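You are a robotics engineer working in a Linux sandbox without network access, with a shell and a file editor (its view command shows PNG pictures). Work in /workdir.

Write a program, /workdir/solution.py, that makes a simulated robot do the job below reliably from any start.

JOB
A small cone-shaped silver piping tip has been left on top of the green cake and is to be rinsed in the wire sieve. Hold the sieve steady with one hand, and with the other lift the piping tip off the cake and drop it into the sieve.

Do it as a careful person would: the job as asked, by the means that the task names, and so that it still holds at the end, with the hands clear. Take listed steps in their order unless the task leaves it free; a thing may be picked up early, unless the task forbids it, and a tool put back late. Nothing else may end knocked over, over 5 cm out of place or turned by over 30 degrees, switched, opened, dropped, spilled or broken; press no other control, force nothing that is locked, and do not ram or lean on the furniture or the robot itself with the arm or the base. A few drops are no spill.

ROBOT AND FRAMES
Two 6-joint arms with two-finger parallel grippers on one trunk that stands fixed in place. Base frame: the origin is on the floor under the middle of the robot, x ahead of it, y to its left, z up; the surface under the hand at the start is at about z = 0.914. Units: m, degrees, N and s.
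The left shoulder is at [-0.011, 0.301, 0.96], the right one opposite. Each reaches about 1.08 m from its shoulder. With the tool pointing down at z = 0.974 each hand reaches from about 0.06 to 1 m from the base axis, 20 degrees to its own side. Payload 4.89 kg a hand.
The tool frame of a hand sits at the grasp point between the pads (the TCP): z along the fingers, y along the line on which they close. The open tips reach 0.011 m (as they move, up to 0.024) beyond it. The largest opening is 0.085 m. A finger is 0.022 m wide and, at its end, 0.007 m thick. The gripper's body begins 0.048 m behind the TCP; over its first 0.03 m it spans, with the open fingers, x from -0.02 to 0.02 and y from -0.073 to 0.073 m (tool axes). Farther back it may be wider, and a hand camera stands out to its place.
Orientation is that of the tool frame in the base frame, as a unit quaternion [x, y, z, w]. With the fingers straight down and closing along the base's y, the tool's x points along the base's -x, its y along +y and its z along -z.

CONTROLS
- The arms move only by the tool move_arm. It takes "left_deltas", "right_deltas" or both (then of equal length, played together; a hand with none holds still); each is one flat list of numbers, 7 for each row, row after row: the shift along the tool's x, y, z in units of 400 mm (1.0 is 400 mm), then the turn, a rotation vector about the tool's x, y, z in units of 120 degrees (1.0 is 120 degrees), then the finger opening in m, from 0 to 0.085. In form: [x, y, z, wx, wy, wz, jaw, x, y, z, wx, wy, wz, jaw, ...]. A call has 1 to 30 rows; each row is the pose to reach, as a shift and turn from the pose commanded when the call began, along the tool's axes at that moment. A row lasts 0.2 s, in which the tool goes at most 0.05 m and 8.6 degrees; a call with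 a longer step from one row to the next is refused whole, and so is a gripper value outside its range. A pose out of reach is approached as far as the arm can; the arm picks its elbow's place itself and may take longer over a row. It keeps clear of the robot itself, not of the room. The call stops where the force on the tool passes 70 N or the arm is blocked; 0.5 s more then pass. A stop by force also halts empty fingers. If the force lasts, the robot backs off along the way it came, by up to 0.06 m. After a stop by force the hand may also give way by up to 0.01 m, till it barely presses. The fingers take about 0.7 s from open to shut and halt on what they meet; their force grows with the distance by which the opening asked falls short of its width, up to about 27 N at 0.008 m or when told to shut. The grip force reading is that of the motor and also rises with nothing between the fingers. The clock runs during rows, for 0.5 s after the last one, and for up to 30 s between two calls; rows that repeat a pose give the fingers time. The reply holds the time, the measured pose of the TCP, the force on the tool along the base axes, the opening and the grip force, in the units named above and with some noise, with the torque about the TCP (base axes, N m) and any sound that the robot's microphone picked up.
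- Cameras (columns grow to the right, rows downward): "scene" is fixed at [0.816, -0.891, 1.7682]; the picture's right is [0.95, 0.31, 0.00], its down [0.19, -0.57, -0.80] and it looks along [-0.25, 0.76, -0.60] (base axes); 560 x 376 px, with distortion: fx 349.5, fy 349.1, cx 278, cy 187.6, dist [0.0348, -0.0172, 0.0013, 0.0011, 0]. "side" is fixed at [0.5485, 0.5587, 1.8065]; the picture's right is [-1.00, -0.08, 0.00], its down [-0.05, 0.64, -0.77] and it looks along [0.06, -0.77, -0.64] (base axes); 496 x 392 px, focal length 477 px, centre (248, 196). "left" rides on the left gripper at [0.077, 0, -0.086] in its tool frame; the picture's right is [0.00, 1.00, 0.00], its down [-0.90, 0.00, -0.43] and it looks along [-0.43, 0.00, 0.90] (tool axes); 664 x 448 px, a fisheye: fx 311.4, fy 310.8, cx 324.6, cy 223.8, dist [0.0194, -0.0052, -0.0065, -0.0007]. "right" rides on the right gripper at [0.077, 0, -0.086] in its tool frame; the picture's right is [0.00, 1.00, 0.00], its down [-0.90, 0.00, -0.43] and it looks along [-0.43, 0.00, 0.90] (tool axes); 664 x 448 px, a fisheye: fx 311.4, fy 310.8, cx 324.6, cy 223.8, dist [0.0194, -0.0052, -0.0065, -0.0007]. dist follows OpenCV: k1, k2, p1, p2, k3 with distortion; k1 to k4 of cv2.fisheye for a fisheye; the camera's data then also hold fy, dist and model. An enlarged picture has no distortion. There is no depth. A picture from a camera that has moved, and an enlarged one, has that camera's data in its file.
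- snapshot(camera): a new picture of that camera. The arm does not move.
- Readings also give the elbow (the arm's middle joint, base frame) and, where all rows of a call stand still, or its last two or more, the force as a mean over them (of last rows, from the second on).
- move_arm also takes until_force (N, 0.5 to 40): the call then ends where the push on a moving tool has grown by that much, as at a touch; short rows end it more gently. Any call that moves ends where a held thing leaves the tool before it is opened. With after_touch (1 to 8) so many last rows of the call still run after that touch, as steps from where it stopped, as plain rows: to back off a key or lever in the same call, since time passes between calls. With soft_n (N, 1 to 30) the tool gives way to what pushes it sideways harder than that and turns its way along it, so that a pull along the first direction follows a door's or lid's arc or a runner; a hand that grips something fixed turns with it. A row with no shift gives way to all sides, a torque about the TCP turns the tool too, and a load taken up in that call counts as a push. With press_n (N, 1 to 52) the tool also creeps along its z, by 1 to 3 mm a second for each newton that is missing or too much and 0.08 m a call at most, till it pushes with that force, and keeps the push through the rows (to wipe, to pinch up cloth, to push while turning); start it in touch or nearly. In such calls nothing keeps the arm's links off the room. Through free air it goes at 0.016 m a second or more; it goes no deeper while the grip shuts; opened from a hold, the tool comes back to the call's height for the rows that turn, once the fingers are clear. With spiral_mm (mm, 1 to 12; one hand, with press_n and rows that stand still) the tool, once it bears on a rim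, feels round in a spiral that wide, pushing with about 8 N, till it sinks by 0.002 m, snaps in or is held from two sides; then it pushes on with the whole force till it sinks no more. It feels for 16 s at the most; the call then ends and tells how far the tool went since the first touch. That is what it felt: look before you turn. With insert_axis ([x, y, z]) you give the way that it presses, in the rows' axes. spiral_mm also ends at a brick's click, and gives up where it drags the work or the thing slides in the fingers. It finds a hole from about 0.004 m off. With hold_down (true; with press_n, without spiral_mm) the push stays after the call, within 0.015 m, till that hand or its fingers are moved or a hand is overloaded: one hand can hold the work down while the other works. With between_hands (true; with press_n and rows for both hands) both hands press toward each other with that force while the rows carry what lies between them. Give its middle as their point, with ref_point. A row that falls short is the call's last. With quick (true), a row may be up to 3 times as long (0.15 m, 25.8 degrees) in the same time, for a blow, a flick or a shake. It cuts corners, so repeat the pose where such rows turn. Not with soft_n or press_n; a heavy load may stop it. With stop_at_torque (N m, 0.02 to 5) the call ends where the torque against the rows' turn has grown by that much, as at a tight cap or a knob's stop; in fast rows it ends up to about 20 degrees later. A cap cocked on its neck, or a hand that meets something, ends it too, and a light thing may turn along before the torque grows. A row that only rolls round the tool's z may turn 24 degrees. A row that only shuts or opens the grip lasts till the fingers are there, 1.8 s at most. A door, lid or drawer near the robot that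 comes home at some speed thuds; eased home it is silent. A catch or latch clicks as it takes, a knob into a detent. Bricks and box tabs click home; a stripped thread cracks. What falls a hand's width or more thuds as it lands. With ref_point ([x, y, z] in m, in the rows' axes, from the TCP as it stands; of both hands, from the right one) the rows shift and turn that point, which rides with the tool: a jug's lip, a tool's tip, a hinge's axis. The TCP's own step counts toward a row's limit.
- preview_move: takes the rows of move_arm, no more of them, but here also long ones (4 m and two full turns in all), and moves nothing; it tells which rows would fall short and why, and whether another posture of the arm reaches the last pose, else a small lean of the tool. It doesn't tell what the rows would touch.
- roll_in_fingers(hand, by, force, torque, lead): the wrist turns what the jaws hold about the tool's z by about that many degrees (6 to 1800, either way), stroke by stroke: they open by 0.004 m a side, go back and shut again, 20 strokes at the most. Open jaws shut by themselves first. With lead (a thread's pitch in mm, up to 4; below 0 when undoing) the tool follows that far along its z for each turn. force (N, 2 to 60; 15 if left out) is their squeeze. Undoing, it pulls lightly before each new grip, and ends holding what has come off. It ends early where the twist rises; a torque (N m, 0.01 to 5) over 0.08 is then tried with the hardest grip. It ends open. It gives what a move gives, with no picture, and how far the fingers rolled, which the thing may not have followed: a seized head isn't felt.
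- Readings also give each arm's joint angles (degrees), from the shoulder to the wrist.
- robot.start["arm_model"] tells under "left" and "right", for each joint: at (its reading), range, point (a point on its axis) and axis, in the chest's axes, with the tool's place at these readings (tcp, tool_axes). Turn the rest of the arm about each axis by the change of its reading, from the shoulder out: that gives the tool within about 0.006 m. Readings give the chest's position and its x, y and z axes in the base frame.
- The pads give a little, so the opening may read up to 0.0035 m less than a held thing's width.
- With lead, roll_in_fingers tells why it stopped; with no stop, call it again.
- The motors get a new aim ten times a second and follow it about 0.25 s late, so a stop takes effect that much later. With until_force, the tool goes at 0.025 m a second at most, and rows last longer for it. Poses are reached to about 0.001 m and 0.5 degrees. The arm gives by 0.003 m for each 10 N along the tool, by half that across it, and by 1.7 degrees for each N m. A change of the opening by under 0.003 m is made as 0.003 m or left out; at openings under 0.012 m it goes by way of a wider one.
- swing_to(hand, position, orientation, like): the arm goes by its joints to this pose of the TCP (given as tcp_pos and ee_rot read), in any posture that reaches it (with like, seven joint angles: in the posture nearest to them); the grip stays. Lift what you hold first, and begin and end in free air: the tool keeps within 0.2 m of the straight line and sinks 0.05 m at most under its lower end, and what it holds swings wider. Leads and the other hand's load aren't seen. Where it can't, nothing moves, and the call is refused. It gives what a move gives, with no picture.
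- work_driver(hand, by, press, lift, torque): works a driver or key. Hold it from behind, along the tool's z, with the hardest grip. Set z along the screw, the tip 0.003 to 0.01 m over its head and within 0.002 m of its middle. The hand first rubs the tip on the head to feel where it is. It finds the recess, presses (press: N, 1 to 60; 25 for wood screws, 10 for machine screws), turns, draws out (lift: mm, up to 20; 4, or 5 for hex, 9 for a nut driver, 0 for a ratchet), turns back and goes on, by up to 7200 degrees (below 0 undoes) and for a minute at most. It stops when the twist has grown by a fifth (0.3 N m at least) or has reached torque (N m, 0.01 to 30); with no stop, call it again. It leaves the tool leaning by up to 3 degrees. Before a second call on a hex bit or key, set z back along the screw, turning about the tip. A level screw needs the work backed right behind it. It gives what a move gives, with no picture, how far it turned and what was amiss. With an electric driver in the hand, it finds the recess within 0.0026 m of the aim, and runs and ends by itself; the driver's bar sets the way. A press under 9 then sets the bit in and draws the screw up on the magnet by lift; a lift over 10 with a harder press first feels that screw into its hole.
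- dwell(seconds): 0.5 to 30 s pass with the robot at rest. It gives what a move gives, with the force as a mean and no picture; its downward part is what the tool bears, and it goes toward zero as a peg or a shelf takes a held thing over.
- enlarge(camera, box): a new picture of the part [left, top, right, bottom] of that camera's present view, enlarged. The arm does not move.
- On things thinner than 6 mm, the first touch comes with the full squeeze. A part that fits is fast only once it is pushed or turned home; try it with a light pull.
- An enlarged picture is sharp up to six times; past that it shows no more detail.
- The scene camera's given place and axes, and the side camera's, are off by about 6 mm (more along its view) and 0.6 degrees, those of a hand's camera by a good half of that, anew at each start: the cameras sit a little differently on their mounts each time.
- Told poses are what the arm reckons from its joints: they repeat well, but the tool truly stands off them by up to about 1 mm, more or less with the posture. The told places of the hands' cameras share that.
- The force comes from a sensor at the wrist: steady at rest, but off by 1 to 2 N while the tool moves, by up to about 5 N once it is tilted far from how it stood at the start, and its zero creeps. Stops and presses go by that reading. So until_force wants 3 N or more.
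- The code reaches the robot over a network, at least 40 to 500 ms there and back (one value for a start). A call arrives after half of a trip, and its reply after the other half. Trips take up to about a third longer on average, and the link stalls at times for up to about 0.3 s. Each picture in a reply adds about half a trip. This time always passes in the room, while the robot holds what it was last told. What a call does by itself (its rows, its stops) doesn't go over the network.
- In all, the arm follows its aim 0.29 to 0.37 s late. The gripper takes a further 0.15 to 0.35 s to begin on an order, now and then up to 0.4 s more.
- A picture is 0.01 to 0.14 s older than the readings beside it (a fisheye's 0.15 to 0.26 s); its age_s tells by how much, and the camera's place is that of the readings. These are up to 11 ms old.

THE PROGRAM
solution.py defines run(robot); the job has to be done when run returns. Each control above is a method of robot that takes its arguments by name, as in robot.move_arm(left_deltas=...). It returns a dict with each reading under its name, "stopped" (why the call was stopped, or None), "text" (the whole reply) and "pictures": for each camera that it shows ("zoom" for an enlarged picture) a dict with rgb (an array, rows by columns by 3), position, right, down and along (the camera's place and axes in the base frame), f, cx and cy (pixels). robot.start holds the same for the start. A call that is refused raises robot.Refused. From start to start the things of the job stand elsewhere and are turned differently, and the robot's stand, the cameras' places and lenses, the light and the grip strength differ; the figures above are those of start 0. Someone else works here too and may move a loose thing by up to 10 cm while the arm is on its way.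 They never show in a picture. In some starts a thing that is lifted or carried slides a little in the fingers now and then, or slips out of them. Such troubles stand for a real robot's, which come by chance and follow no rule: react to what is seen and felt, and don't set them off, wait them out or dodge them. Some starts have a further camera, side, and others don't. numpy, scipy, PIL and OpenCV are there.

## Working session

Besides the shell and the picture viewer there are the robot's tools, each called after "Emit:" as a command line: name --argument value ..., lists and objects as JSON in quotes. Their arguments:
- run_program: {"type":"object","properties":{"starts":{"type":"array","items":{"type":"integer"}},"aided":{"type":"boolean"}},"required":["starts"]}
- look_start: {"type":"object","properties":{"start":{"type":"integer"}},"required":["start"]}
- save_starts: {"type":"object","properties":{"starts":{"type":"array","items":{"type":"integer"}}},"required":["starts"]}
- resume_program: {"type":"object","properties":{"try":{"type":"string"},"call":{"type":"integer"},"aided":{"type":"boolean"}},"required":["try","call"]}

Start 0 reads:
t: 0.0
left_tcp_pos: [0.3814, 0.0725, 1.3949]
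left_ee_rot: [0.0, 1.0, 0.0, 0.0]
left_ft_force: [0.0, 0.0, 0.0]
left_wrist_torque: [0.0, 0.0, 0.0]
left_grip_width: 0.0853
left_grasp_force: 0.1
left_joint angles: [30.8, 7.7, 0.0, 41.6, 49.2, 90.0, 30.8]
left_elbow: [0.105, 0.3852, 1.381]
right_tcp_pos: [0.3569, -0.3121, 1.3948]
right_ee_rot: [0.0, 1.0, 0.0, 0.0]
right_ft_force: [0.0, 0.0, 0.0]
right_wrist_torque: [0.0, 0.0, 0.0]
right_grip_width: 0.0853
right_grasp_force: 0.1
right_joint angles: [-5.1, -14.0, 0.0, 61.6, 47.6, 90.0, -5.1]
right_elbow: [-0.0418, -0.404, 1.372]
chest position: [0.0002, 0.0, 0.9601]
chest axes: [[1.0, -0.0002, 0.0], [0.0002, 1.0, 0.0], [0.0, 0.0, 1.0]]
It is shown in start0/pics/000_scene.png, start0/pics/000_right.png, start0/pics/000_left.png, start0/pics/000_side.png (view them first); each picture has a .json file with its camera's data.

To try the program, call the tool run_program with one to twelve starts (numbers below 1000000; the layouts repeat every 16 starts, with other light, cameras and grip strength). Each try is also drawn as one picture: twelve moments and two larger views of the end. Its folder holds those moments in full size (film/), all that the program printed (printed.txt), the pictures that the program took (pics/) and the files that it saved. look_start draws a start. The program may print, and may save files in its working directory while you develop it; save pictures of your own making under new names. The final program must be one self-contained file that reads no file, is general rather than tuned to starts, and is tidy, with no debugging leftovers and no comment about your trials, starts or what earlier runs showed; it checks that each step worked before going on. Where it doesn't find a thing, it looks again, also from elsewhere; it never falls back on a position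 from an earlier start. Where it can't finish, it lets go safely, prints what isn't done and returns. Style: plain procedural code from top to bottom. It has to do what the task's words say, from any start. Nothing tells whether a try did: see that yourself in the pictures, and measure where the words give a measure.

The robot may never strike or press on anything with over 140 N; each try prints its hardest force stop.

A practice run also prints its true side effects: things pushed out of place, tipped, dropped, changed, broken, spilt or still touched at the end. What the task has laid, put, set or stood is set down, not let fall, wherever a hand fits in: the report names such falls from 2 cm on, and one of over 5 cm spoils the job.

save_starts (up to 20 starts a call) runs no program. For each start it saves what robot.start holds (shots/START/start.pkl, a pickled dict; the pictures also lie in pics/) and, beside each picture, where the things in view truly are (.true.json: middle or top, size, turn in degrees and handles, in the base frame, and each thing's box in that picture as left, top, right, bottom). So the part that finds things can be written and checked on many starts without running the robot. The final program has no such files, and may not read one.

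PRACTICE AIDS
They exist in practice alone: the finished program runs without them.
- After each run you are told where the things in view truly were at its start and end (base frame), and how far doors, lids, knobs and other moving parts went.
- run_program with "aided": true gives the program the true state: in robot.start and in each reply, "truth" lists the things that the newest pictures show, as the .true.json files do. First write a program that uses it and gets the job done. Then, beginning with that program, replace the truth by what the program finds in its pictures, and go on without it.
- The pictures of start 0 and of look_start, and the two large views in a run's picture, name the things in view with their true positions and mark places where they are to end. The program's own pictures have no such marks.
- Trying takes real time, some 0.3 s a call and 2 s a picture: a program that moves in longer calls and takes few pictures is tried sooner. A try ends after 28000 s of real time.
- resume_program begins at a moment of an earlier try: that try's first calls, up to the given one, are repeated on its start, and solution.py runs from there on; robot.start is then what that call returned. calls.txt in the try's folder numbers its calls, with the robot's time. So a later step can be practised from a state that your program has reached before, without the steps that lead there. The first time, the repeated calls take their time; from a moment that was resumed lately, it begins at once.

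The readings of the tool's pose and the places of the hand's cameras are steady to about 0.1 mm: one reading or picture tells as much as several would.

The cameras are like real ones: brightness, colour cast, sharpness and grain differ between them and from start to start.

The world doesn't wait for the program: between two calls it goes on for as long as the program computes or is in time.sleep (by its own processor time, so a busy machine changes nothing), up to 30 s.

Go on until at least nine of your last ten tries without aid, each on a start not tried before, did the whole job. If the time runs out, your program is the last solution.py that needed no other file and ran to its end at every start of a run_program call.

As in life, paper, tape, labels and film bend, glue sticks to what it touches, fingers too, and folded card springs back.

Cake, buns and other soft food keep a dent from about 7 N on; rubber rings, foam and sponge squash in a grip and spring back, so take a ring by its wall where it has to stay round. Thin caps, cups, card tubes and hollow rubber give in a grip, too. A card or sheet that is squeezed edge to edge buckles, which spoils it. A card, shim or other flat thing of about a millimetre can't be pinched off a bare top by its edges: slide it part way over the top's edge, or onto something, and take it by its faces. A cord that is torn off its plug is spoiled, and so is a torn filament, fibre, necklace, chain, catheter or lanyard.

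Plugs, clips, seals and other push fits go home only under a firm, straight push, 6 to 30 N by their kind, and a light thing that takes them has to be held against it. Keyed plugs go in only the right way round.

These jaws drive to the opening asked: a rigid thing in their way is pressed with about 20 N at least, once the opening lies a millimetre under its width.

```bash
cd /workdir; ls -laR . | head -50; for f in start0/pics/*.json; do echo $f; cat $f; echo; done; nproc; free -g; python3 -c "import cv2, scipy, numpy; print(cv2.__version__, scipy.__version__, numpy.__version__)"; pip list 2>/dev/null
```

```text
.:
total 16
drwxr-xr-x  4 agent agent 4096 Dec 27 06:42 .
drwxr-xr-x 22 root  root  4096 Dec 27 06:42 ..
drwxr-xr-x  2 agent agent 4096 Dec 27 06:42 pics
drwxr-xr-x  3 agent agent 4096 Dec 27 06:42 start0

./pics:
total 8
drwxr-xr-x 2 agent agent 4096 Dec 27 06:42 .
drwxr-xr-x 4 agent agent 4096 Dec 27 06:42 ..

./start0:
total 12
drwxr-xr-x 3 agent agent 4096 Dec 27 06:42 .
drwxr-xr-x 4 agent agent 4096 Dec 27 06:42 ..
drwxr-xr-x 2 agent agent 4096 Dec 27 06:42 pics

./start0/pics:
total 1308
drwxr-xr-x 2 agent agent   4096 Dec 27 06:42 .
drwxr-xr-x 3 agent agent   4096 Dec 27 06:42 ..
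-rw-r--r-- 1 agent agent    274 Jan  1  1970 000_left.json
-rw-r--r-- 1 agent agent 322428 Jan  1  1970 000_left.png
-rw-r--r-- 1 agent agent    275 Jan  1  1970 000_right.json
-rw-r--r-- 1 agent agent 393583 Jan  1  1970 000_right.png
-rw-r--r-- 1 agent agent    274 Jan  1  1970 000_scene.json
-rw-r--r-- 1 agent agent 309708 Jan  1  1970 000_scene.png
-rw-r--r-- 1 agent agent    199 Jan  1  1970 000_side.json
-rw-r--r-- 1 agent agent 280590 Jan  1  1970 000_side.png
start0/pics/000_left.json
{"position": [0.3041, 0.0731, 1.4818], "right": [0.0011, 1.0, 0.0003], "down": [0.9035, -0.0012, 0.4286], "along": [0.4286, -0.0002, -0.9035], "f": 311.4, "cx": 324.6, "cy": 223.8, "fy": 310.8, "dist": [0.0194, -0.0052, -0.0065, -0.0007], "model": "fisheye", "age_s": 0.217}
start0/pics/000_right.json
{"position": [0.2799, -0.3124, 1.4802], "right": [0.0011, 1.0, 0.0004], "down": [0.9032, -0.0011, 0.4292], "along": [0.4292, -0.0002, -0.9032], "f": 311.4, "cx": 324.6, "cy": 223.8, "fy": 310.8, "dist": [0.0194, -0.0052, -0.0065, -0.0007], "model": "fisheye", "age_s": 0.206}
start0/pics/000_scene.json
{"position": [0.816, -0.891, 1.7682], "right": [0.9507, 0.3101, 0.0], "down": [0.1855, -0.5689, -0.8012], "along": [-0.2484, 0.7617, -0.5984], "f": 349.5, "cx": 278.0, "cy": 187.6, "fy": 349.1, "dist": [0.0348, -0.0172, 0.0013, 0.0011, 0], "model": "radial", "age_s": 0.049}
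start0/pics/000_side.json
{"position": [0.5485, 0.5587, 1.8065], "right": [-0.9968, -0.0803, 0.0], "down": [-0.0512, 0.6355, -0.7704], "along": [0.0619, -0.7679, -0.6376], "f": 477.3, "cx": 248.0, "cy": 196.0, "age_s": 0.026}
2
               total        used        free      shared  buff/cache   available
Mem:               3           0           3           0           0           3
Swap:              0           0           0
4.12.0 1.16.1 2.3.5
```

View /workdir/start0/pics/000_scene.png

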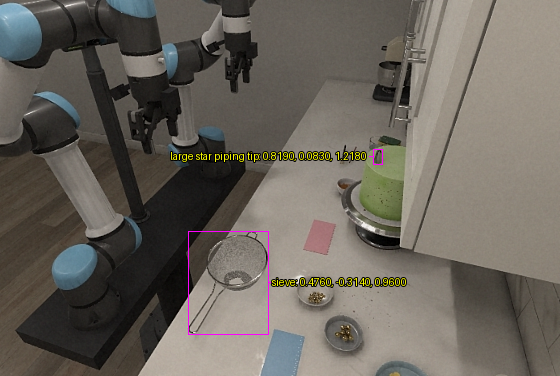

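View /workdir/start0/pics/000_right.png

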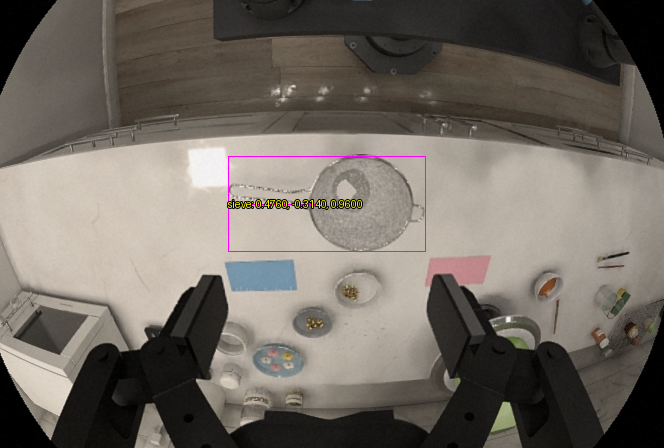

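View /workdir/start0/pics/000_left.png

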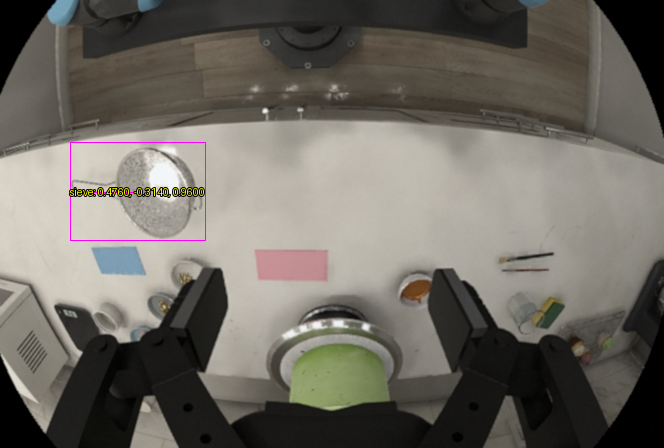

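View /workdir/start0/pics/000_side.png

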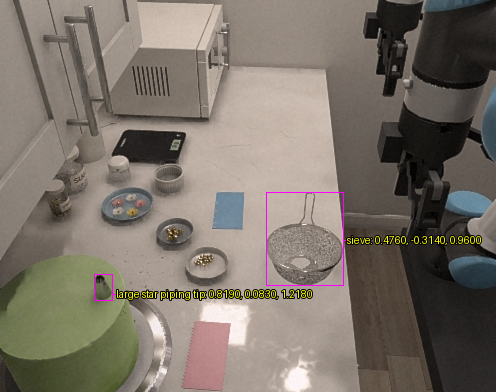

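Emit:
save_starts --starts '[0,1,2,3,4,5,6,7,8,9,10,11,12,13,14,15]'

```text
shots/0: start.pkl, pics/000_scene.true.json, pics/000_right.true.json, pics/000_left.true.json, pics/000_side.true.json
shots/1: start.pkl, pics/000_scene.true.json, pics/000_right.true.json, pics/000_left.true.json, pics/000_side.true.json
shots/2: start.pkl, pics/000_scene.true.json, pics/000_right.true.json, pics/000_left.true.json, pics/000_side.true.json
shots/3: start.pkl, pics/000_scene.true.json, pics/000_right.true.json, pics/000_left.true.json, pics/000_side.true.json
shots/4: start.pkl, pics/000_scene.true.json, pics/000_right.true.json, pics/000_left.true.json, pics/000_side.true.json
shots/5: start.pkl, pics/000_scene.true.json, pics/000_right.true.json, pics/000_left.true.json, pics/000_side.true.json
shots/6: start.pkl, pics/000_scene.true.json, pics/000_right.true.json, pics/000_left.true.json, pics/000_side.true.json
shots/7: start.pkl, pics/000_scene.true.json, pics/000_right.true.json, pics/000_left.true.json, pics/000_side.true.json
shots/8: start.pkl, pics/000_scene.true.json, pics/000_right.true.json, pics/000_left.true.json, pics/000_side.true.json
shots/9: start.pkl, pics/000_scene.true.json, pics/000_right.true.json, pics/000_left.true.json, pics/000_side.true.json
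shots/10: start.pkl, pics/000_scene.true.json, pics/000_right.true.json, pics/000_left.true.json, pics/000_side.true.json
shots/11: start.pkl, pics/000_scene.true.json, pics/000_right.true.json, pics/000_left.true.json, pics/000_side.true.json
shots/12: start.pkl, pics/000_scene.true.json, pics/000_right.true.json, pics/000_left.true.json, pics/000_side.true.json
shots/13: start.pkl, pics/000_scene.true.json, pics/000_right.true.json, pics/000_left.true.json, pics/000_side.true.json
shots/14: start.pkl, pics/000_scene.true.json, pics/000_right.true.json, pics/000_left.true.json, pics/000_side.true.json
shots/15: start.pkl, pics/000_scene.true.json, pics/000_right.true.json, pics/000_left.true.json, pics/000_side.true.json
```

```bash
cd /workdir; ls shots/0 shots/0/pics; cat shots/0/pics/*.true.json; python3 -c "
import pickle, numpy as np
s=pickle.load(open('shots/0/start.pkl','rb'))
for k,v in s.items():
    if k=='pictures':
        for c,p in v.items(): print(c,{a:(b if a!='rgb' else b.shape) for a,b in p.items()})
    else: print(k,repr(v))
"
```

```text
shots/0:
pics
start.pkl

shots/0/pics:
000_left.json
000_left.png
000_left.true.json
000_right.json
000_right.png
000_right.true.json
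000_scene.json
000_scene.png
000_scene.true.json
000_side.json
000_side.png
000_side.true.json
{"time_s": 0.0, "things": [{"name": "sieve", "centre": [0.476, -0.314, 0.96], "size": [0.347, 0.17, 0.093], "yaw": -95.0, "tilt": 0, "foot_top_z": [0.914, 1.007], "handles": [[0.465, -0.422, 0.975]], "box": [70, 142, 205, 240]}, {"name": "large star piping tip", "centre": [0.819, 0.083, 1.218], "size": [0.025, 0.025, 0.042], "yaw": 45.0, "tilt": 0, "foot_top_z": [1.197, 1.239]}]}{"time_s": 0.0, "things": [{"name": "sieve", "centre": [0.476, -0.314, 0.96], "size": [0.347, 0.17, 0.093], "yaw": -95.0, "tilt": 0, "foot_top_z": [0.914, 1.007], "handles": [[0.465, -0.422, 0.975]], "box": [228, 156, 425, 251]}, {"name": "large star piping tip", "centre": [0.819, 0.083, 1.218], "size": [0.025, 0.025, 0.042], "yaw": 45.0, "tilt": 0, "foot_top_z": [1.197, 1.239]}]}{"time_s": 0.0, "things": [{"name": "sieve", "centre": [0.476, -0.314, 0.96], "size": [0.347, 0.17, 0.093], "yaw": -95.0, "tilt": 0, "foot_top_z": [0.914, 1.007], "handles": [[0.465, -0.422, 0.975]], "box": [188, 231, 268, 334]}, {"name": "large star piping tip", "centre": [0.819, 0.083, 1.218], "size": [0.025, 0.025, 0.042], "yaw": 45.0, "tilt": 0, "foot_top_z": [1.197, 1.239], "box": [373, 149, 382, 164]}]}{"time_s": 0.0, "things": [{"name": "sieve", "centre": [0.476, -0.314, 0.96], "size": [0.347, 0.17, 0.093], "yaw": -95.0, "tilt": 0, "foot_top_z": [0.914, 1.007], "handles": [[0.465, -0.422, 0.975]], "box": [266, 192, 343, 285]}, {"name": "large star piping tip", "centre": [0.819, 0.083, 1.218], "size": [0.025, 0.025, 0.042], "yaw": 45.0, "tilt": 0, "foot_top_z": [1.197, 1.239], "box": [94, 274, 112, 300]}]}stopped None
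text 't: 0.0\nleft_tcp_pos: [0.3814, 0.0725, 1.3949]\nleft_ee_rot: [0.0, 1.0, 0.0, 0.0]\nleft_ft_force: [0.0, 0.0, 0.0]\nleft_wrist_torque: [0.0, 0.0, 0.0]\nleft_grip_width: 0.0853\nleft_grasp_force: 0.1\nleft_joint angles: [30.8, 7.7, 0.0, 41.6, 49.2, 90.0, 30.8]\nleft_elbow: [0.105, 0.3852, 1.381]\nright_tcp_pos: [0.3569, -0.3121, 1.3948]\nright_ee_rot: [0.0, 1.0, 0.0, 0.0]\nright_ft_force: [0.0, 0.0, 0.0]\nright_wrist_torque: [0.0, 0.0, 0.0]\nright_grip_width: 0.0853\nright_grasp_force: 0.1\nright_joint angles: [-5.1, -14.0, 0.0, 61.6, 47.6, 90.0, -5.1]\nright_elbow: [-0.0418, -0.404, 1.372]\nchest position: [0.0002, 0.0, 0.9601]\nchest axes: [[1.0, -0.0002, 0.0], [0.0002, 1.0, 0.0], [0.0, 0.0, 1.0]]'
t 0.0
left_tcp_pos [0.3814, 0.0725, 1.3949]
left_ee_rot [0.0, 1.0, 0.0, 0.0]
left_ft_force [0.0, 0.0, 0.0]
left_wrist_torque [0.0, 0.0, 0.0]
left_grip_width 0.0853
left_grasp_force 0.1
left_joint angles [30.8, 7.7, 0.0, 41.6, 49.2, 90.0, 30.8]
left_elbow [0.105, 0.3852, 1.381]
right_tcp_pos [0.3569, -0.3121, 1.3948]
right_ee_rot [0.0, 1.0, 0.0, 0.0]
right_ft_force [0.0, 0.0, 0.0]
right_wrist_torque [0.0, 0.0, 0.0]
right_grip_width 0.0853
right_grasp_force 0.1
right_joint angles [-5.1, -14.0, 0.0, 61.6, 47.6, 90.0, -5.1]
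right_elbow [-0.0418, -0.404, 1.372]
chest position [0.0002, 0.0, 0.9601]
chest axes [[1.0, -0.0002, 0.0], [0.0002, 1.0, 0.0], [0.0, 0.0, 1.0]]
scene {'position': array([ 0.816 , -0.891 ,  1.7682]), 'right': array([0.9507, 0.3101, 0.    ]), 'down': array([ 0.1855, -0.5689, -0.8012]), 'along': array([-0.2484,  0.7617, -0.5984]), 'f': 349.5, 'cx': 278.0, 'cy': 187.6, 'fy': 349.1, 'dist': array([ 0.0348, -0.0172,  0.0013,  0.0011,  0.    ]), 'model': 'radial', 'age_s': 0.049, 'rgb': (376, 560, 3)}
right {'position': array([ 0.2799, -0.3124,  1.4802]), 'right': array([1.1e-03, 1.0e+00, 4.0e-04]), 'down': array([ 0.9032, -0.0011,  0.4292]), 'along': array([ 4.292e-01, -2.000e-04, -9.032e-01]), 'f': 311.4, 'cx': 324.6, 'cy': 223.8, 'fy': 310.8, 'dist': array([ 0.0194, -0.0052, -0.0065, -0.0007]), 'model': 'fisheye', 'age_s': 0.206, 'rgb': (448, 664, 3)}
left {'position': array([0.3041, 0.0731, 1.4818]), 'right': array([1.1e-03, 1.0e+00, 3.0e-04]), 'down': array([ 0.9035, -0.0012,  0.4286]), 'along': array([ 4.286e-01, -2.000e-04, -9.035e-01]), 'f': 311.4, 'cx': 324.6, 'cy': 223.8, 'fy': 310.8, 'dist': array([ 0.0194, -0.0052, -0.0065, -0.0007]), 'model': 'fisheye', 'age_s': 0.217, 'rgb': (448, 664, 3)}
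side {'position': array([0.5485, 0.5587, 1.8065]), 'right': array([-0.9968, -0.0803,  0.    ]), 'down': array([-0.0512,  0.6355, -0.7704]), 'along': array([ 0.0619, -0.7679, -0.6376]), 'f': 477.3, 'cx': 248.0, 'cy': 196.0, 'age_s': 0.026, 'rgb': (392, 496, 3)}
arm_model {'left': {'at': [30.79, 7.71, 0.0, 41.55, 49.23, 90.01, 30.77], 'range': [[-170.0, 170.0], [-95.0, 112.0], [0.0, 0.0], [2.0, 164.0], [-66.0, 273.0], [-170.0, 170.0], [-175.0, 175.0]], 'point': [[0.06, 0.42, 0.0], [-0.0106, 0.3014, 0.0], [-0.0106, 0.3014, 0.0], [0.1054, 0.3848, 0.4212], [0.3606, 0.2328, 0.677], [0.2956, 0.1237, 0.677], [0.3814, 0.0725, 0.5769]], 'axis': [[0.0, 0.0, -1.0], [0.5118, 0.8591, 0.0], [0.0, 0.0, 0.0], [0.5118, 0.8591, 0.0], [-0.5118, -0.8591, 0.0], [0.8591, -0.5118, -0.0006], [0.0004, -0.0005, 1.0]], 'slides': [False, False, False, False, False, False, False], 'tcp': [0.3814, 0.0726, 0.4349], 'tool_axes': [[-1.0, 0.0003, 0.0004], [0.0003, 1.0, 0.0005], [-0.0004, 0.0005, -1.0]]}, 'right': {'at': [-5.12, -14.04, 0.0, 61.6, 47.56, 89.99, -5.11], 'range': [[-170.0, 170.0], [-95.0, 112.0], [0.0, 0.0], [2.0, 164.0], [-66.0, 273.0], [-170.0, 170.0], [-175.0, 175.0]], 'point': [[0.06, -0.42, 0.0], [0.0723, -0.2826, 0.0], [0.0723, -0.2826, 0.0], [-0.0421, -0.4038, 0.4123], [0.246, -0.4296, 0.6768], [0.2574, -0.3031, 0.6768], [0.357, -0.3121, 0.5768]], 'axis': [[0.0, 0.0, 1.0], [0.0892, 0.996, 0.0], [0.0, 0.0, 0.0], [0.0892, 0.996, 0.0], [-0.0892, -0.996, 0.0], [-0.996, 0.0892, 0.0], [0.0001, 0.0002, -1.0]], 'slides': [False, False, False, False, False, False, False], 'tcp': [0.357, -0.312, 0.4348], 'tool_axes': [[-1.0, 0.0001, -0.0001], [0.0001, 1.0, 0.0002], [0.0001, 0.0002, -1.0]]}}
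```

```bash
cd /workdir; python3 -c "
import pickle, numpy as np, json, cv2
for i in range(16):
    s=pickle.load(open(f'shots/{i}/start.pkl','rb'))
    t=json.load(open(f'shots/{i}/pics/000_scene.true.json'))
    print(i, s['left_tcp_pos'], s['right_tcp_pos'], s['chest position'], s['left_ee_rot'], list(s['pictures']), [ (c,p['rgb'].shape[:2],p['f'],p.get('model')) for c,p in s['pictures'].items()])
    print('    cams', s['pictures']['scene']['position'], s['pictures']['side']['position'])
    for th in t['things']: print('     ',{k:v for k,v in th.items()})
for c in ['scene','side','left','right']:
    ims=[]
    for i in range(16):
        s=pickle.load(open(f'shots/{i}/start.pkl','rb'))
        im=cv2.resize(s['pictures'][c]['rgb'],(500,350))[:,:,::-1].copy()
        cv2.putText(im,str(i),(5,25),0,0.8,(0,255,255),2)
        ims.append(im)
    cv2.imwrite(f'pics/m_{c}.png',np.vstack([np.hstack(ims[r*4:r*4+4]) for r in range(4)]))
"
```

```text
0 [0.3814, 0.0725, 1.3949] [0.3569, -0.3121, 1.3948] [0.0002, 0.0, 0.9601] [0.0, 1.0, 0.0, 0.0] ['scene', 'right', 'left', 'side'] [('scene', (376, 560), 349.5, 'radial'), ('right', (448, 664), 311.4, 'fisheye'), ('left', (448, 664), 311.4, 'fisheye'), ('side', (392, 496), 477.3, None)]
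    cams [ 0.816  -0.891   1.7682] [0.5485 0.5587 1.8065]
      {'name': 'sieve', 'centre': [0.476, -0.314, 0.96], 'size': [0.347, 0.17, 0.093], 'yaw': -95.0, 'tilt': 0, 'foot_top_z': [0.914, 1.007], 'handles': [[0.465, -0.422, 0.975]], 'box': [188, 231, 268, 334]}
      {'name': 'large star piping tip', 'centre': [0.819, 0.083, 1.218], 'size': [0.025, 0.025, 0.042], 'yaw': 45.0, 'tilt': 0, 'foot_top_z': [1.197, 1.239], 'box': [373, 149, 382, 164]}
1 [0.3603, 0.1446, 1.395] [0.3499, -0.1668, 1.4387] [0.0001, -0.0, 0.9599] [-0.002, 1.0, 0.001, -0.001] ['scene', 'right', 'left', 'side'] [('scene', (376, 560), 496.7, 'radial'), ('right', (448, 664), 311.4, 'fisheye'), ('left', (448, 664), 311.4, 'fisheye'), ('side', (392, 496), 413.4, None)]
    cams [0.7228 0.6742 1.7217] [ 0.3502 -0.861   1.7218]
      {'name': 'sieve', 'centre': [0.464, -0.146, 0.96], 'size': [0.347, 0.17, 0.093], 'yaw': -81.0, 'tilt': 0, 'foot_top_z': [0.914, 1.007], 'handles': [[0.481, -0.253, 0.975]], 'box': [300, 227, 388, 326]}
      {'name': 'large star piping tip', 'centre': [0.859, 0.109, 1.218], 'size': [0.025, 0.025, 0.042], 'yaw': -2.0, 'tilt': 0, 'foot_top_z': [1.197, 1.239], 'box': [112, 274, 130, 304]}
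2 [0.3817, 0.0686, 1.3958] [0.3148, -0.2269, 1.3952] [0.0001, 0.0003, 0.9599] [0.0, 1.0, -0.001, 0.0] ['scene', 'right', 'left', 'side'] [('scene', (376, 560), 326.9, 'radial'), ('right', (448, 664), 311.4, 'fisheye'), ('left', (448, 664), 311.4, 'fisheye'), ('side', (392, 496), 529.4, None)]
    cams [ 0.629  -0.7762  1.9458] [0.7137 0.4944 1.9456]
      {'name': 'sieve', 'centre': [0.502, -0.286, 0.96], 'size': [0.347, 0.17, 0.093], 'yaw': -80.0, 'tilt': 0, 'foot_top_z': [0.914, 1.007], 'handles': [[0.521, -0.393, 0.975]], 'box': [232, 223, 285, 330]}
      {'name': 'large star piping tip', 'centre': [0.832, 0.174, 1.218], 'size': [0.025, 0.025, 0.042], 'yaw': 126.0, 'tilt': 0, 'foot_top_z': [1.197, 1.239], 'box': [364, 127, 372, 139]}
3 [0.3294, 0.2058, 1.3944] [0.3605, -0.1435, 1.3951] [-0.0002, 0.0001, 0.9599] [-0.001, 1.0, -0.001, -0.002] ['scene', 'right', 'left', 'side'] [('scene', (376, 560), 409.3, 'radial'), ('right', (448, 664), 311.4, 'fisheye'), ('left', (448, 664), 311.4, 'fisheye'), ('side', (392, 496), 538.5, None)]
    cams [ 0.5378 -0.6068  1.7831] [0.2422 0.9184 2.0042]
      {'name': 'sieve', 'centre': [0.518, 0.057, 0.96], 'size': [0.347, 0.17, 0.093], 'yaw': 98.0, 'tilt': 0, 'foot_top_z': [0.914, 1.007], 'handles': [[0.503, 0.164, 0.975]], 'box': [217, 229, 295, 333]}
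      {'name': 'large star piping tip', 'centre': [0.84, 0.102, 1.218], 'size': [0.025, 0.025, 0.042], 'yaw': 94.0, 'tilt': 0, 'foot_top_z': [1.197, 1.239], 'box': [386, 174, 398, 193]}
4 [0.3794, 0.0831, 1.3951] [0.296, -0.2505, 1.4228] [-0.0001, -0.0, 0.96] [0.0, 1.0, 0.0, 0.0] ['scene', 'right', 'left', 'side'] [('scene', (376, 560), 496.7, 'radial'), ('right', (448, 664), 311.4, 'fisheye'), ('left', (448, 664), 311.4, 'fisheye'), ('side', (392, 496), 371.0, None)]
    cams [0.5888 0.449  1.9819] [ 0.6034 -0.668   1.982 ]
      {'name': 'sieve', 'centre': [0.426, -0.234, 0.96], 'size': [0.347, 0.17, 0.093], 'yaw': 107.0, 'tilt': 0, 'foot_top_z': [0.914, 1.007], 'handles': [[0.396, -0.13, 0.975]], 'box': [296, 141, 372, 264]}
      {'name': 'large star piping tip', 'centre': [0.765, 0.161, 1.218], 'size': [0.025, 0.025, 0.042], 'yaw': -115.0, 'tilt': 0, 'foot_top_z': [1.197, 1.239], 'box': [156, 314, 173, 334]}
5 [0.3717, 0.1091, 1.3955] [0.3363, -0.194, 1.3949] [0.0001, 0.0001, 0.9601] [0.001, 1.0, -0.001, 0.0] ['scene', 'right', 'left', 'side'] [('scene', (376, 560), 496.7, 'radial'), ('right', (448, 664), 311.4, 'fisheye'), ('left', (448, 664), 311.4, 'fisheye'), ('side', (392, 496), 417.3, None)]
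    cams [0.5803 0.6443 1.732 ] [ 0.1909 -0.7673  1.7323]
      {'name': 'sieve', 'centre': [0.469, -0.136, 0.96], 'size': [0.347, 0.17, 0.093], 'yaw': 89.0, 'tilt': 0, 'foot_top_z': [0.914, 1.007], 'handles': [[0.47, -0.028, 0.975]], 'box': [299, 210, 381, 340]}
      {'name': 'large star piping tip', 'centre': [0.815, 0.08, 1.218], 'size': [0.025, 0.025, 0.042], 'yaw': 19.0, 'tilt': 0, 'foot_top_z': [1.197, 1.239], 'box': [128, 239, 145, 267]}
6 [0.3732, 0.1058, 1.4206] [0.3476, -0.1709, 1.3946] [0.0, -0.0, 0.9601] [0.0, 1.0, 0.0, -0.001] ['scene', 'right', 'left', 'side'] [('scene', (376, 560), 383.4, 'radial'), ('right', (448, 664), 311.4, 'fisheye'), ('left', (448, 664), 311.4, 'fisheye'), ('side', (392, 496), 538.5, None)]
    cams [ 0.764  -0.7201  1.7598] [ 0.0752 -0.9081  1.9621]
      {'name': 'sieve', 'centre': [0.533, -0.063, 0.96], 'size': [0.347, 0.17, 0.093], 'yaw': 87.0, 'tilt': 0, 'foot_top_z': [0.914, 1.007], 'handles': [[0.538, 0.045, 0.975]], 'box': [214, 234, 286, 326]}
      {'name': 'large star piping tip', 'centre': [0.832, 0.178, 1.218], 'size': [0.025, 0.025, 0.042], 'yaw': 93.0, 'tilt': 0, 'foot_top_z': [1.197, 1.239], 'box': [388, 159, 398, 176]}
7 [0.3639, 0.1339, 1.4264] [0.3535, -0.1598, 1.3951] [0.0001, -0.0002, 0.96] [0.0, 1.0, 0.0, 0.0] ['scene', 'right', 'left', 'side'] [('scene', (376, 560), 496.7, 'radial'), ('right', (448, 664), 311.4, 'fisheye'), ('left', (448, 664), 311.4, 'fisheye'), ('side', (392, 496), 538.5, None)]
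    cams [0.6871 0.7423 2.1966] [ 0.7165 -0.7882  2.1966]
      {'name': 'sieve', 'centre': [0.516, -0.037, 0.96], 'size': [0.347, 0.17, 0.093], 'yaw': 86.0, 'tilt': 0, 'foot_top_z': [0.914, 1.007], 'handles': [[0.524, 0.071, 0.975]], 'box': [270, 188, 332, 296]}
      {'name': 'large star piping tip', 'centre': [0.823, 0.151, 1.218], 'size': [0.025, 0.025, 0.042], 'yaw': -95.0, 'tilt': 0, 'foot_top_z': [1.197, 1.239], 'box': [180, 259, 191, 275]}
8 [0.345, 0.1777, 1.4389] [0.3792, -0.082, 1.3955] [-0.0, -0.0001, 0.9601] [0.0, 1.0, 0.0, 0.0] ['scene', 'right', 'left', 'side'] [('scene', (376, 560), 493.2, 'radial'), ('right', (448, 664), 311.4, 'fisheye'), ('left', (448, 664), 311.4, 'fisheye'), ('side', (392, 496), 425.4, None)]
    cams [0.5561 0.7556 1.7171] [ 0.5103 -0.6778  1.8377]
      {'name': 'sieve', 'centre': [0.464, -0.024, 0.96], 'size': [0.347, 0.17, 0.093], 'yaw': -93.0, 'tilt': 0, 'foot_top_z': [0.914, 1.007], 'handles': [[0.458, -0.132, 0.975]], 'box': [286, 227, 377, 338]}
      {'name': 'large star piping tip', 'centre': [0.829, 0.173, 1.218], 'size': [0.025, 0.025, 0.042], 'yaw': 131.0, 'tilt': 0, 'foot_top_z': [1.197, 1.239], 'box': [104, 233, 122, 260]}
9 [0.3585, 0.1475, 1.3941] [0.3319, -0.2011, 1.3948] [-0.0002, -0.0001, 0.96] [0.001, 1.0, 0.0, -0.001] ['scene', 'right', 'left', 'side'] [('scene', (376, 560), 364.0, 'radial'), ('right', (448, 664), 311.4, 'fisheye'), ('left', (448, 664), 311.4, 'fisheye'), ('side', (392, 496), 481.8, None)]
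    cams [ 0.7009 -0.6797  1.9121] [0.7429 0.5797 1.912 ]
      {'name': 'sieve', 'centre': [0.536, -0.137, 0.96], 'size': [0.347, 0.17, 0.093], 'yaw': 93.0, 'tilt': 0, 'foot_top_z': [0.914, 1.007], 'handles': [[0.53, -0.029, 0.975]], 'box': [220, 225, 286, 326]}
      {'name': 'large star piping tip', 'centre': [0.887, 0.206, 1.218], 'size': [0.025, 0.025, 0.042], 'yaw': 47.0, 'tilt': 0, 'foot_top_z': [1.197, 1.239], 'box': [388, 138, 397, 153]}
10 [0.3695, 0.12, 1.3948] [0.3188, -0.2209, 1.3951] [0.0, 0.0, 0.9601] [-0.001, 1.0, 0.001, 0.0] ['scene', 'right', 'left', 'side'] [('scene', (376, 560), 488.0, 'radial'), ('right', (448, 664), 311.4, 'fisheye'), ('left', (448, 664), 311.4, 'fisheye'), ('side', (392, 496), 538.5, None)]
    cams [ 0.7472 -0.9832  2.1006] [0.6798 0.6539 1.8186]
      {'name': 'sieve', 'centre': [0.515, -0.17, 0.96], 'size': [0.347, 0.17, 0.093], 'yaw': 87.0, 'tilt': 0, 'foot_top_z': [0.914, 1.007], 'handles': [[0.521, -0.062, 0.975]], 'box': [220, 235, 287, 327]}
      {'name': 'large star piping tip', 'centre': [0.818, 0.213, 1.218], 'size': [0.025, 0.025, 0.042], 'yaw': 114.0, 'tilt': 0, 'foot_top_z': [1.197, 1.239], 'box': [383, 137, 392, 151]}
11 [0.3508, 0.1663, 1.4378] [0.3707, -0.1144, 1.4339] [-0.0001, 0.0001, 0.9601] [-0.001, 1.0, 0.0, -0.001] ['scene', 'right', 'left', 'side'] [('scene', (376, 560), 457.5, 'radial'), ('right', (448, 664), 311.4, 'fisheye'), ('left', (448, 664), 311.4, 'fisheye'), ('side', (392, 496), 441.8, None)]
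    cams [0.598  0.6979 1.7306] [ 0.6538 -0.8135  1.7306]
      {'name': 'sieve', 'centre': [0.574, -0.106, 0.96], 'size': [0.347, 0.17, 0.093], 'yaw': -91.0, 'tilt': 0, 'foot_top_z': [0.914, 1.007], 'handles': [[0.571, -0.214, 0.975]], 'box': [262, 216, 343, 315]}
      {'name': 'large star piping tip', 'centre': [0.91, 0.147, 1.218], 'size': [0.025, 0.025, 0.042], 'yaw': -47.0, 'tilt': 0, 'foot_top_z': [1.197, 1.239], 'box': [95, 237, 112, 263]}
12 [0.3847, 0.0513, 1.3949] [0.3321, -0.2008, 1.3955] [-0.0, 0.0, 0.96] [0.0, 1.0, 0.001, 0.0] ['scene', 'right', 'left', 'side'] [('scene', (376, 560), 346.8, 'radial'), ('right', (448, 664), 311.4, 'fisheye'), ('left', (448, 664), 311.4, 'fisheye'), ('side', (392, 496), 528.3, None)]
    cams [ 0.5124 -0.7597  1.8959] [0.6084 0.5451 1.8957]
      {'name': 'sieve', 'centre': [0.496, -0.201, 0.96], 'size': [0.347, 0.17, 0.093], 'yaw': 100.0, 'tilt': 0, 'foot_top_z': [0.914, 1.007], 'handles': [[0.477, -0.095, 0.975]], 'box': [240, 235, 305, 332]}
      {'name': 'large star piping tip', 'centre': [0.849, 0.14, 1.218], 'size': [0.025, 0.025, 0.042], 'yaw': 44.0, 'tilt': 0, 'foot_top_z': [1.197, 1.239], 'box': [369, 137, 377, 149]}
13 [0.3739, 0.1038, 1.3953] [0.3207, -0.2176, 1.3952] [-0.0001, 0.0, 0.9599] [0.0, 1.0, 0.0, 0.0] ['scene', 'right', 'left', 'side'] [('scene', (376, 560), 496.7, 'radial'), ('right', (448, 664), 311.4, 'fisheye'), ('left', (448, 664), 311.4, 'fisheye'), ('side', (392, 496), 392.9, None)]
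    cams [0.7354 0.6216 1.7807] [ 0.6202 -0.8166  1.7817]
      {'name': 'sieve', 'centre': [0.484, -0.159, 0.96], 'size': [0.347, 0.17, 0.093], 'yaw': 98.0, 'tilt': 0, 'foot_top_z': [0.914, 1.007], 'handles': [[0.469, -0.052, 0.975]], 'box': [265, 195, 349, 309]}
      {'name': 'large star piping tip', 'centre': [0.815, 0.15, 1.218], 'size': [0.025, 0.025, 0.042], 'yaw': 12.0, 'tilt': 0, 'foot_top_z': [1.197, 1.239], 'box': [145, 299, 163, 327]}
14 [0.3799, 0.0777, 1.3954] [0.3381, -0.1903, 1.3947] [-0.0002, 0.0001, 0.9598] [0.0, 1.0, 0.0, 0.001] ['scene', 'right', 'left', 'side'] [('scene', (376, 560), 363.7, 'radial'), ('right', (448, 664), 311.4, 'fisheye'), ('left', (448, 664), 311.4, 'fisheye'), ('side', (392, 496), 538.5, None)]
    cams [ 0.1586 -0.7434  1.7875] [0.6974 0.6849 1.7205]
      {'name': 'sieve', 'centre': [0.504, -0.222, 0.96], 'size': [0.347, 0.17, 0.093], 'yaw': 98.0, 'tilt': 0, 'foot_top_z': [0.914, 1.007], 'handles': [[0.49, -0.115, 0.975]], 'box': [246, 267, 338, 355]}
      {'name': 'large star piping tip', 'centre': [0.846, 0.165, 1.218], 'size': [0.025, 0.025, 0.042], 'yaw': 126.0, 'tilt': 0, 'foot_top_z': [1.197, 1.239], 'box': [307, 130, 314, 144]}
15 [0.357, 0.3124, 1.395] [0.3754, -0.0975, 1.425] [-0.0001, -0.0, 0.9601] [0.0, 1.0, 0.0, 0.0] ['scene', 'right', 'left', 'side'] [('scene', (376, 560), 398.9, 'radial'), ('right', (448, 664), 311.4, 'fisheye'), ('left', (448, 664), 311.4, 'fisheye'), ('side', (392, 496), 455.6, None)]
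    cams [ 0.5381 -0.597   1.7864] [0.5495 0.7971 1.7864]
      {'name': 'sieve', 'centre': [0.456, 0.065, 0.96], 'size': [0.347, 0.17, 0.093], 'yaw': -87.0, 'tilt': 0, 'foot_top_z': [0.914, 1.007], 'handles': [[0.461, -0.043, 0.975]], 'box': [203, 221, 271, 340]}
      {'name': 'large star piping tip', 'centre': [0.865, 0.17, 1.218], 'size': [0.025, 0.025, 0.042], 'yaw': -111.0, 'tilt': 0, 'foot_top_z': [1.197, 1.239], 'box': [397, 169, 409, 187]}
```

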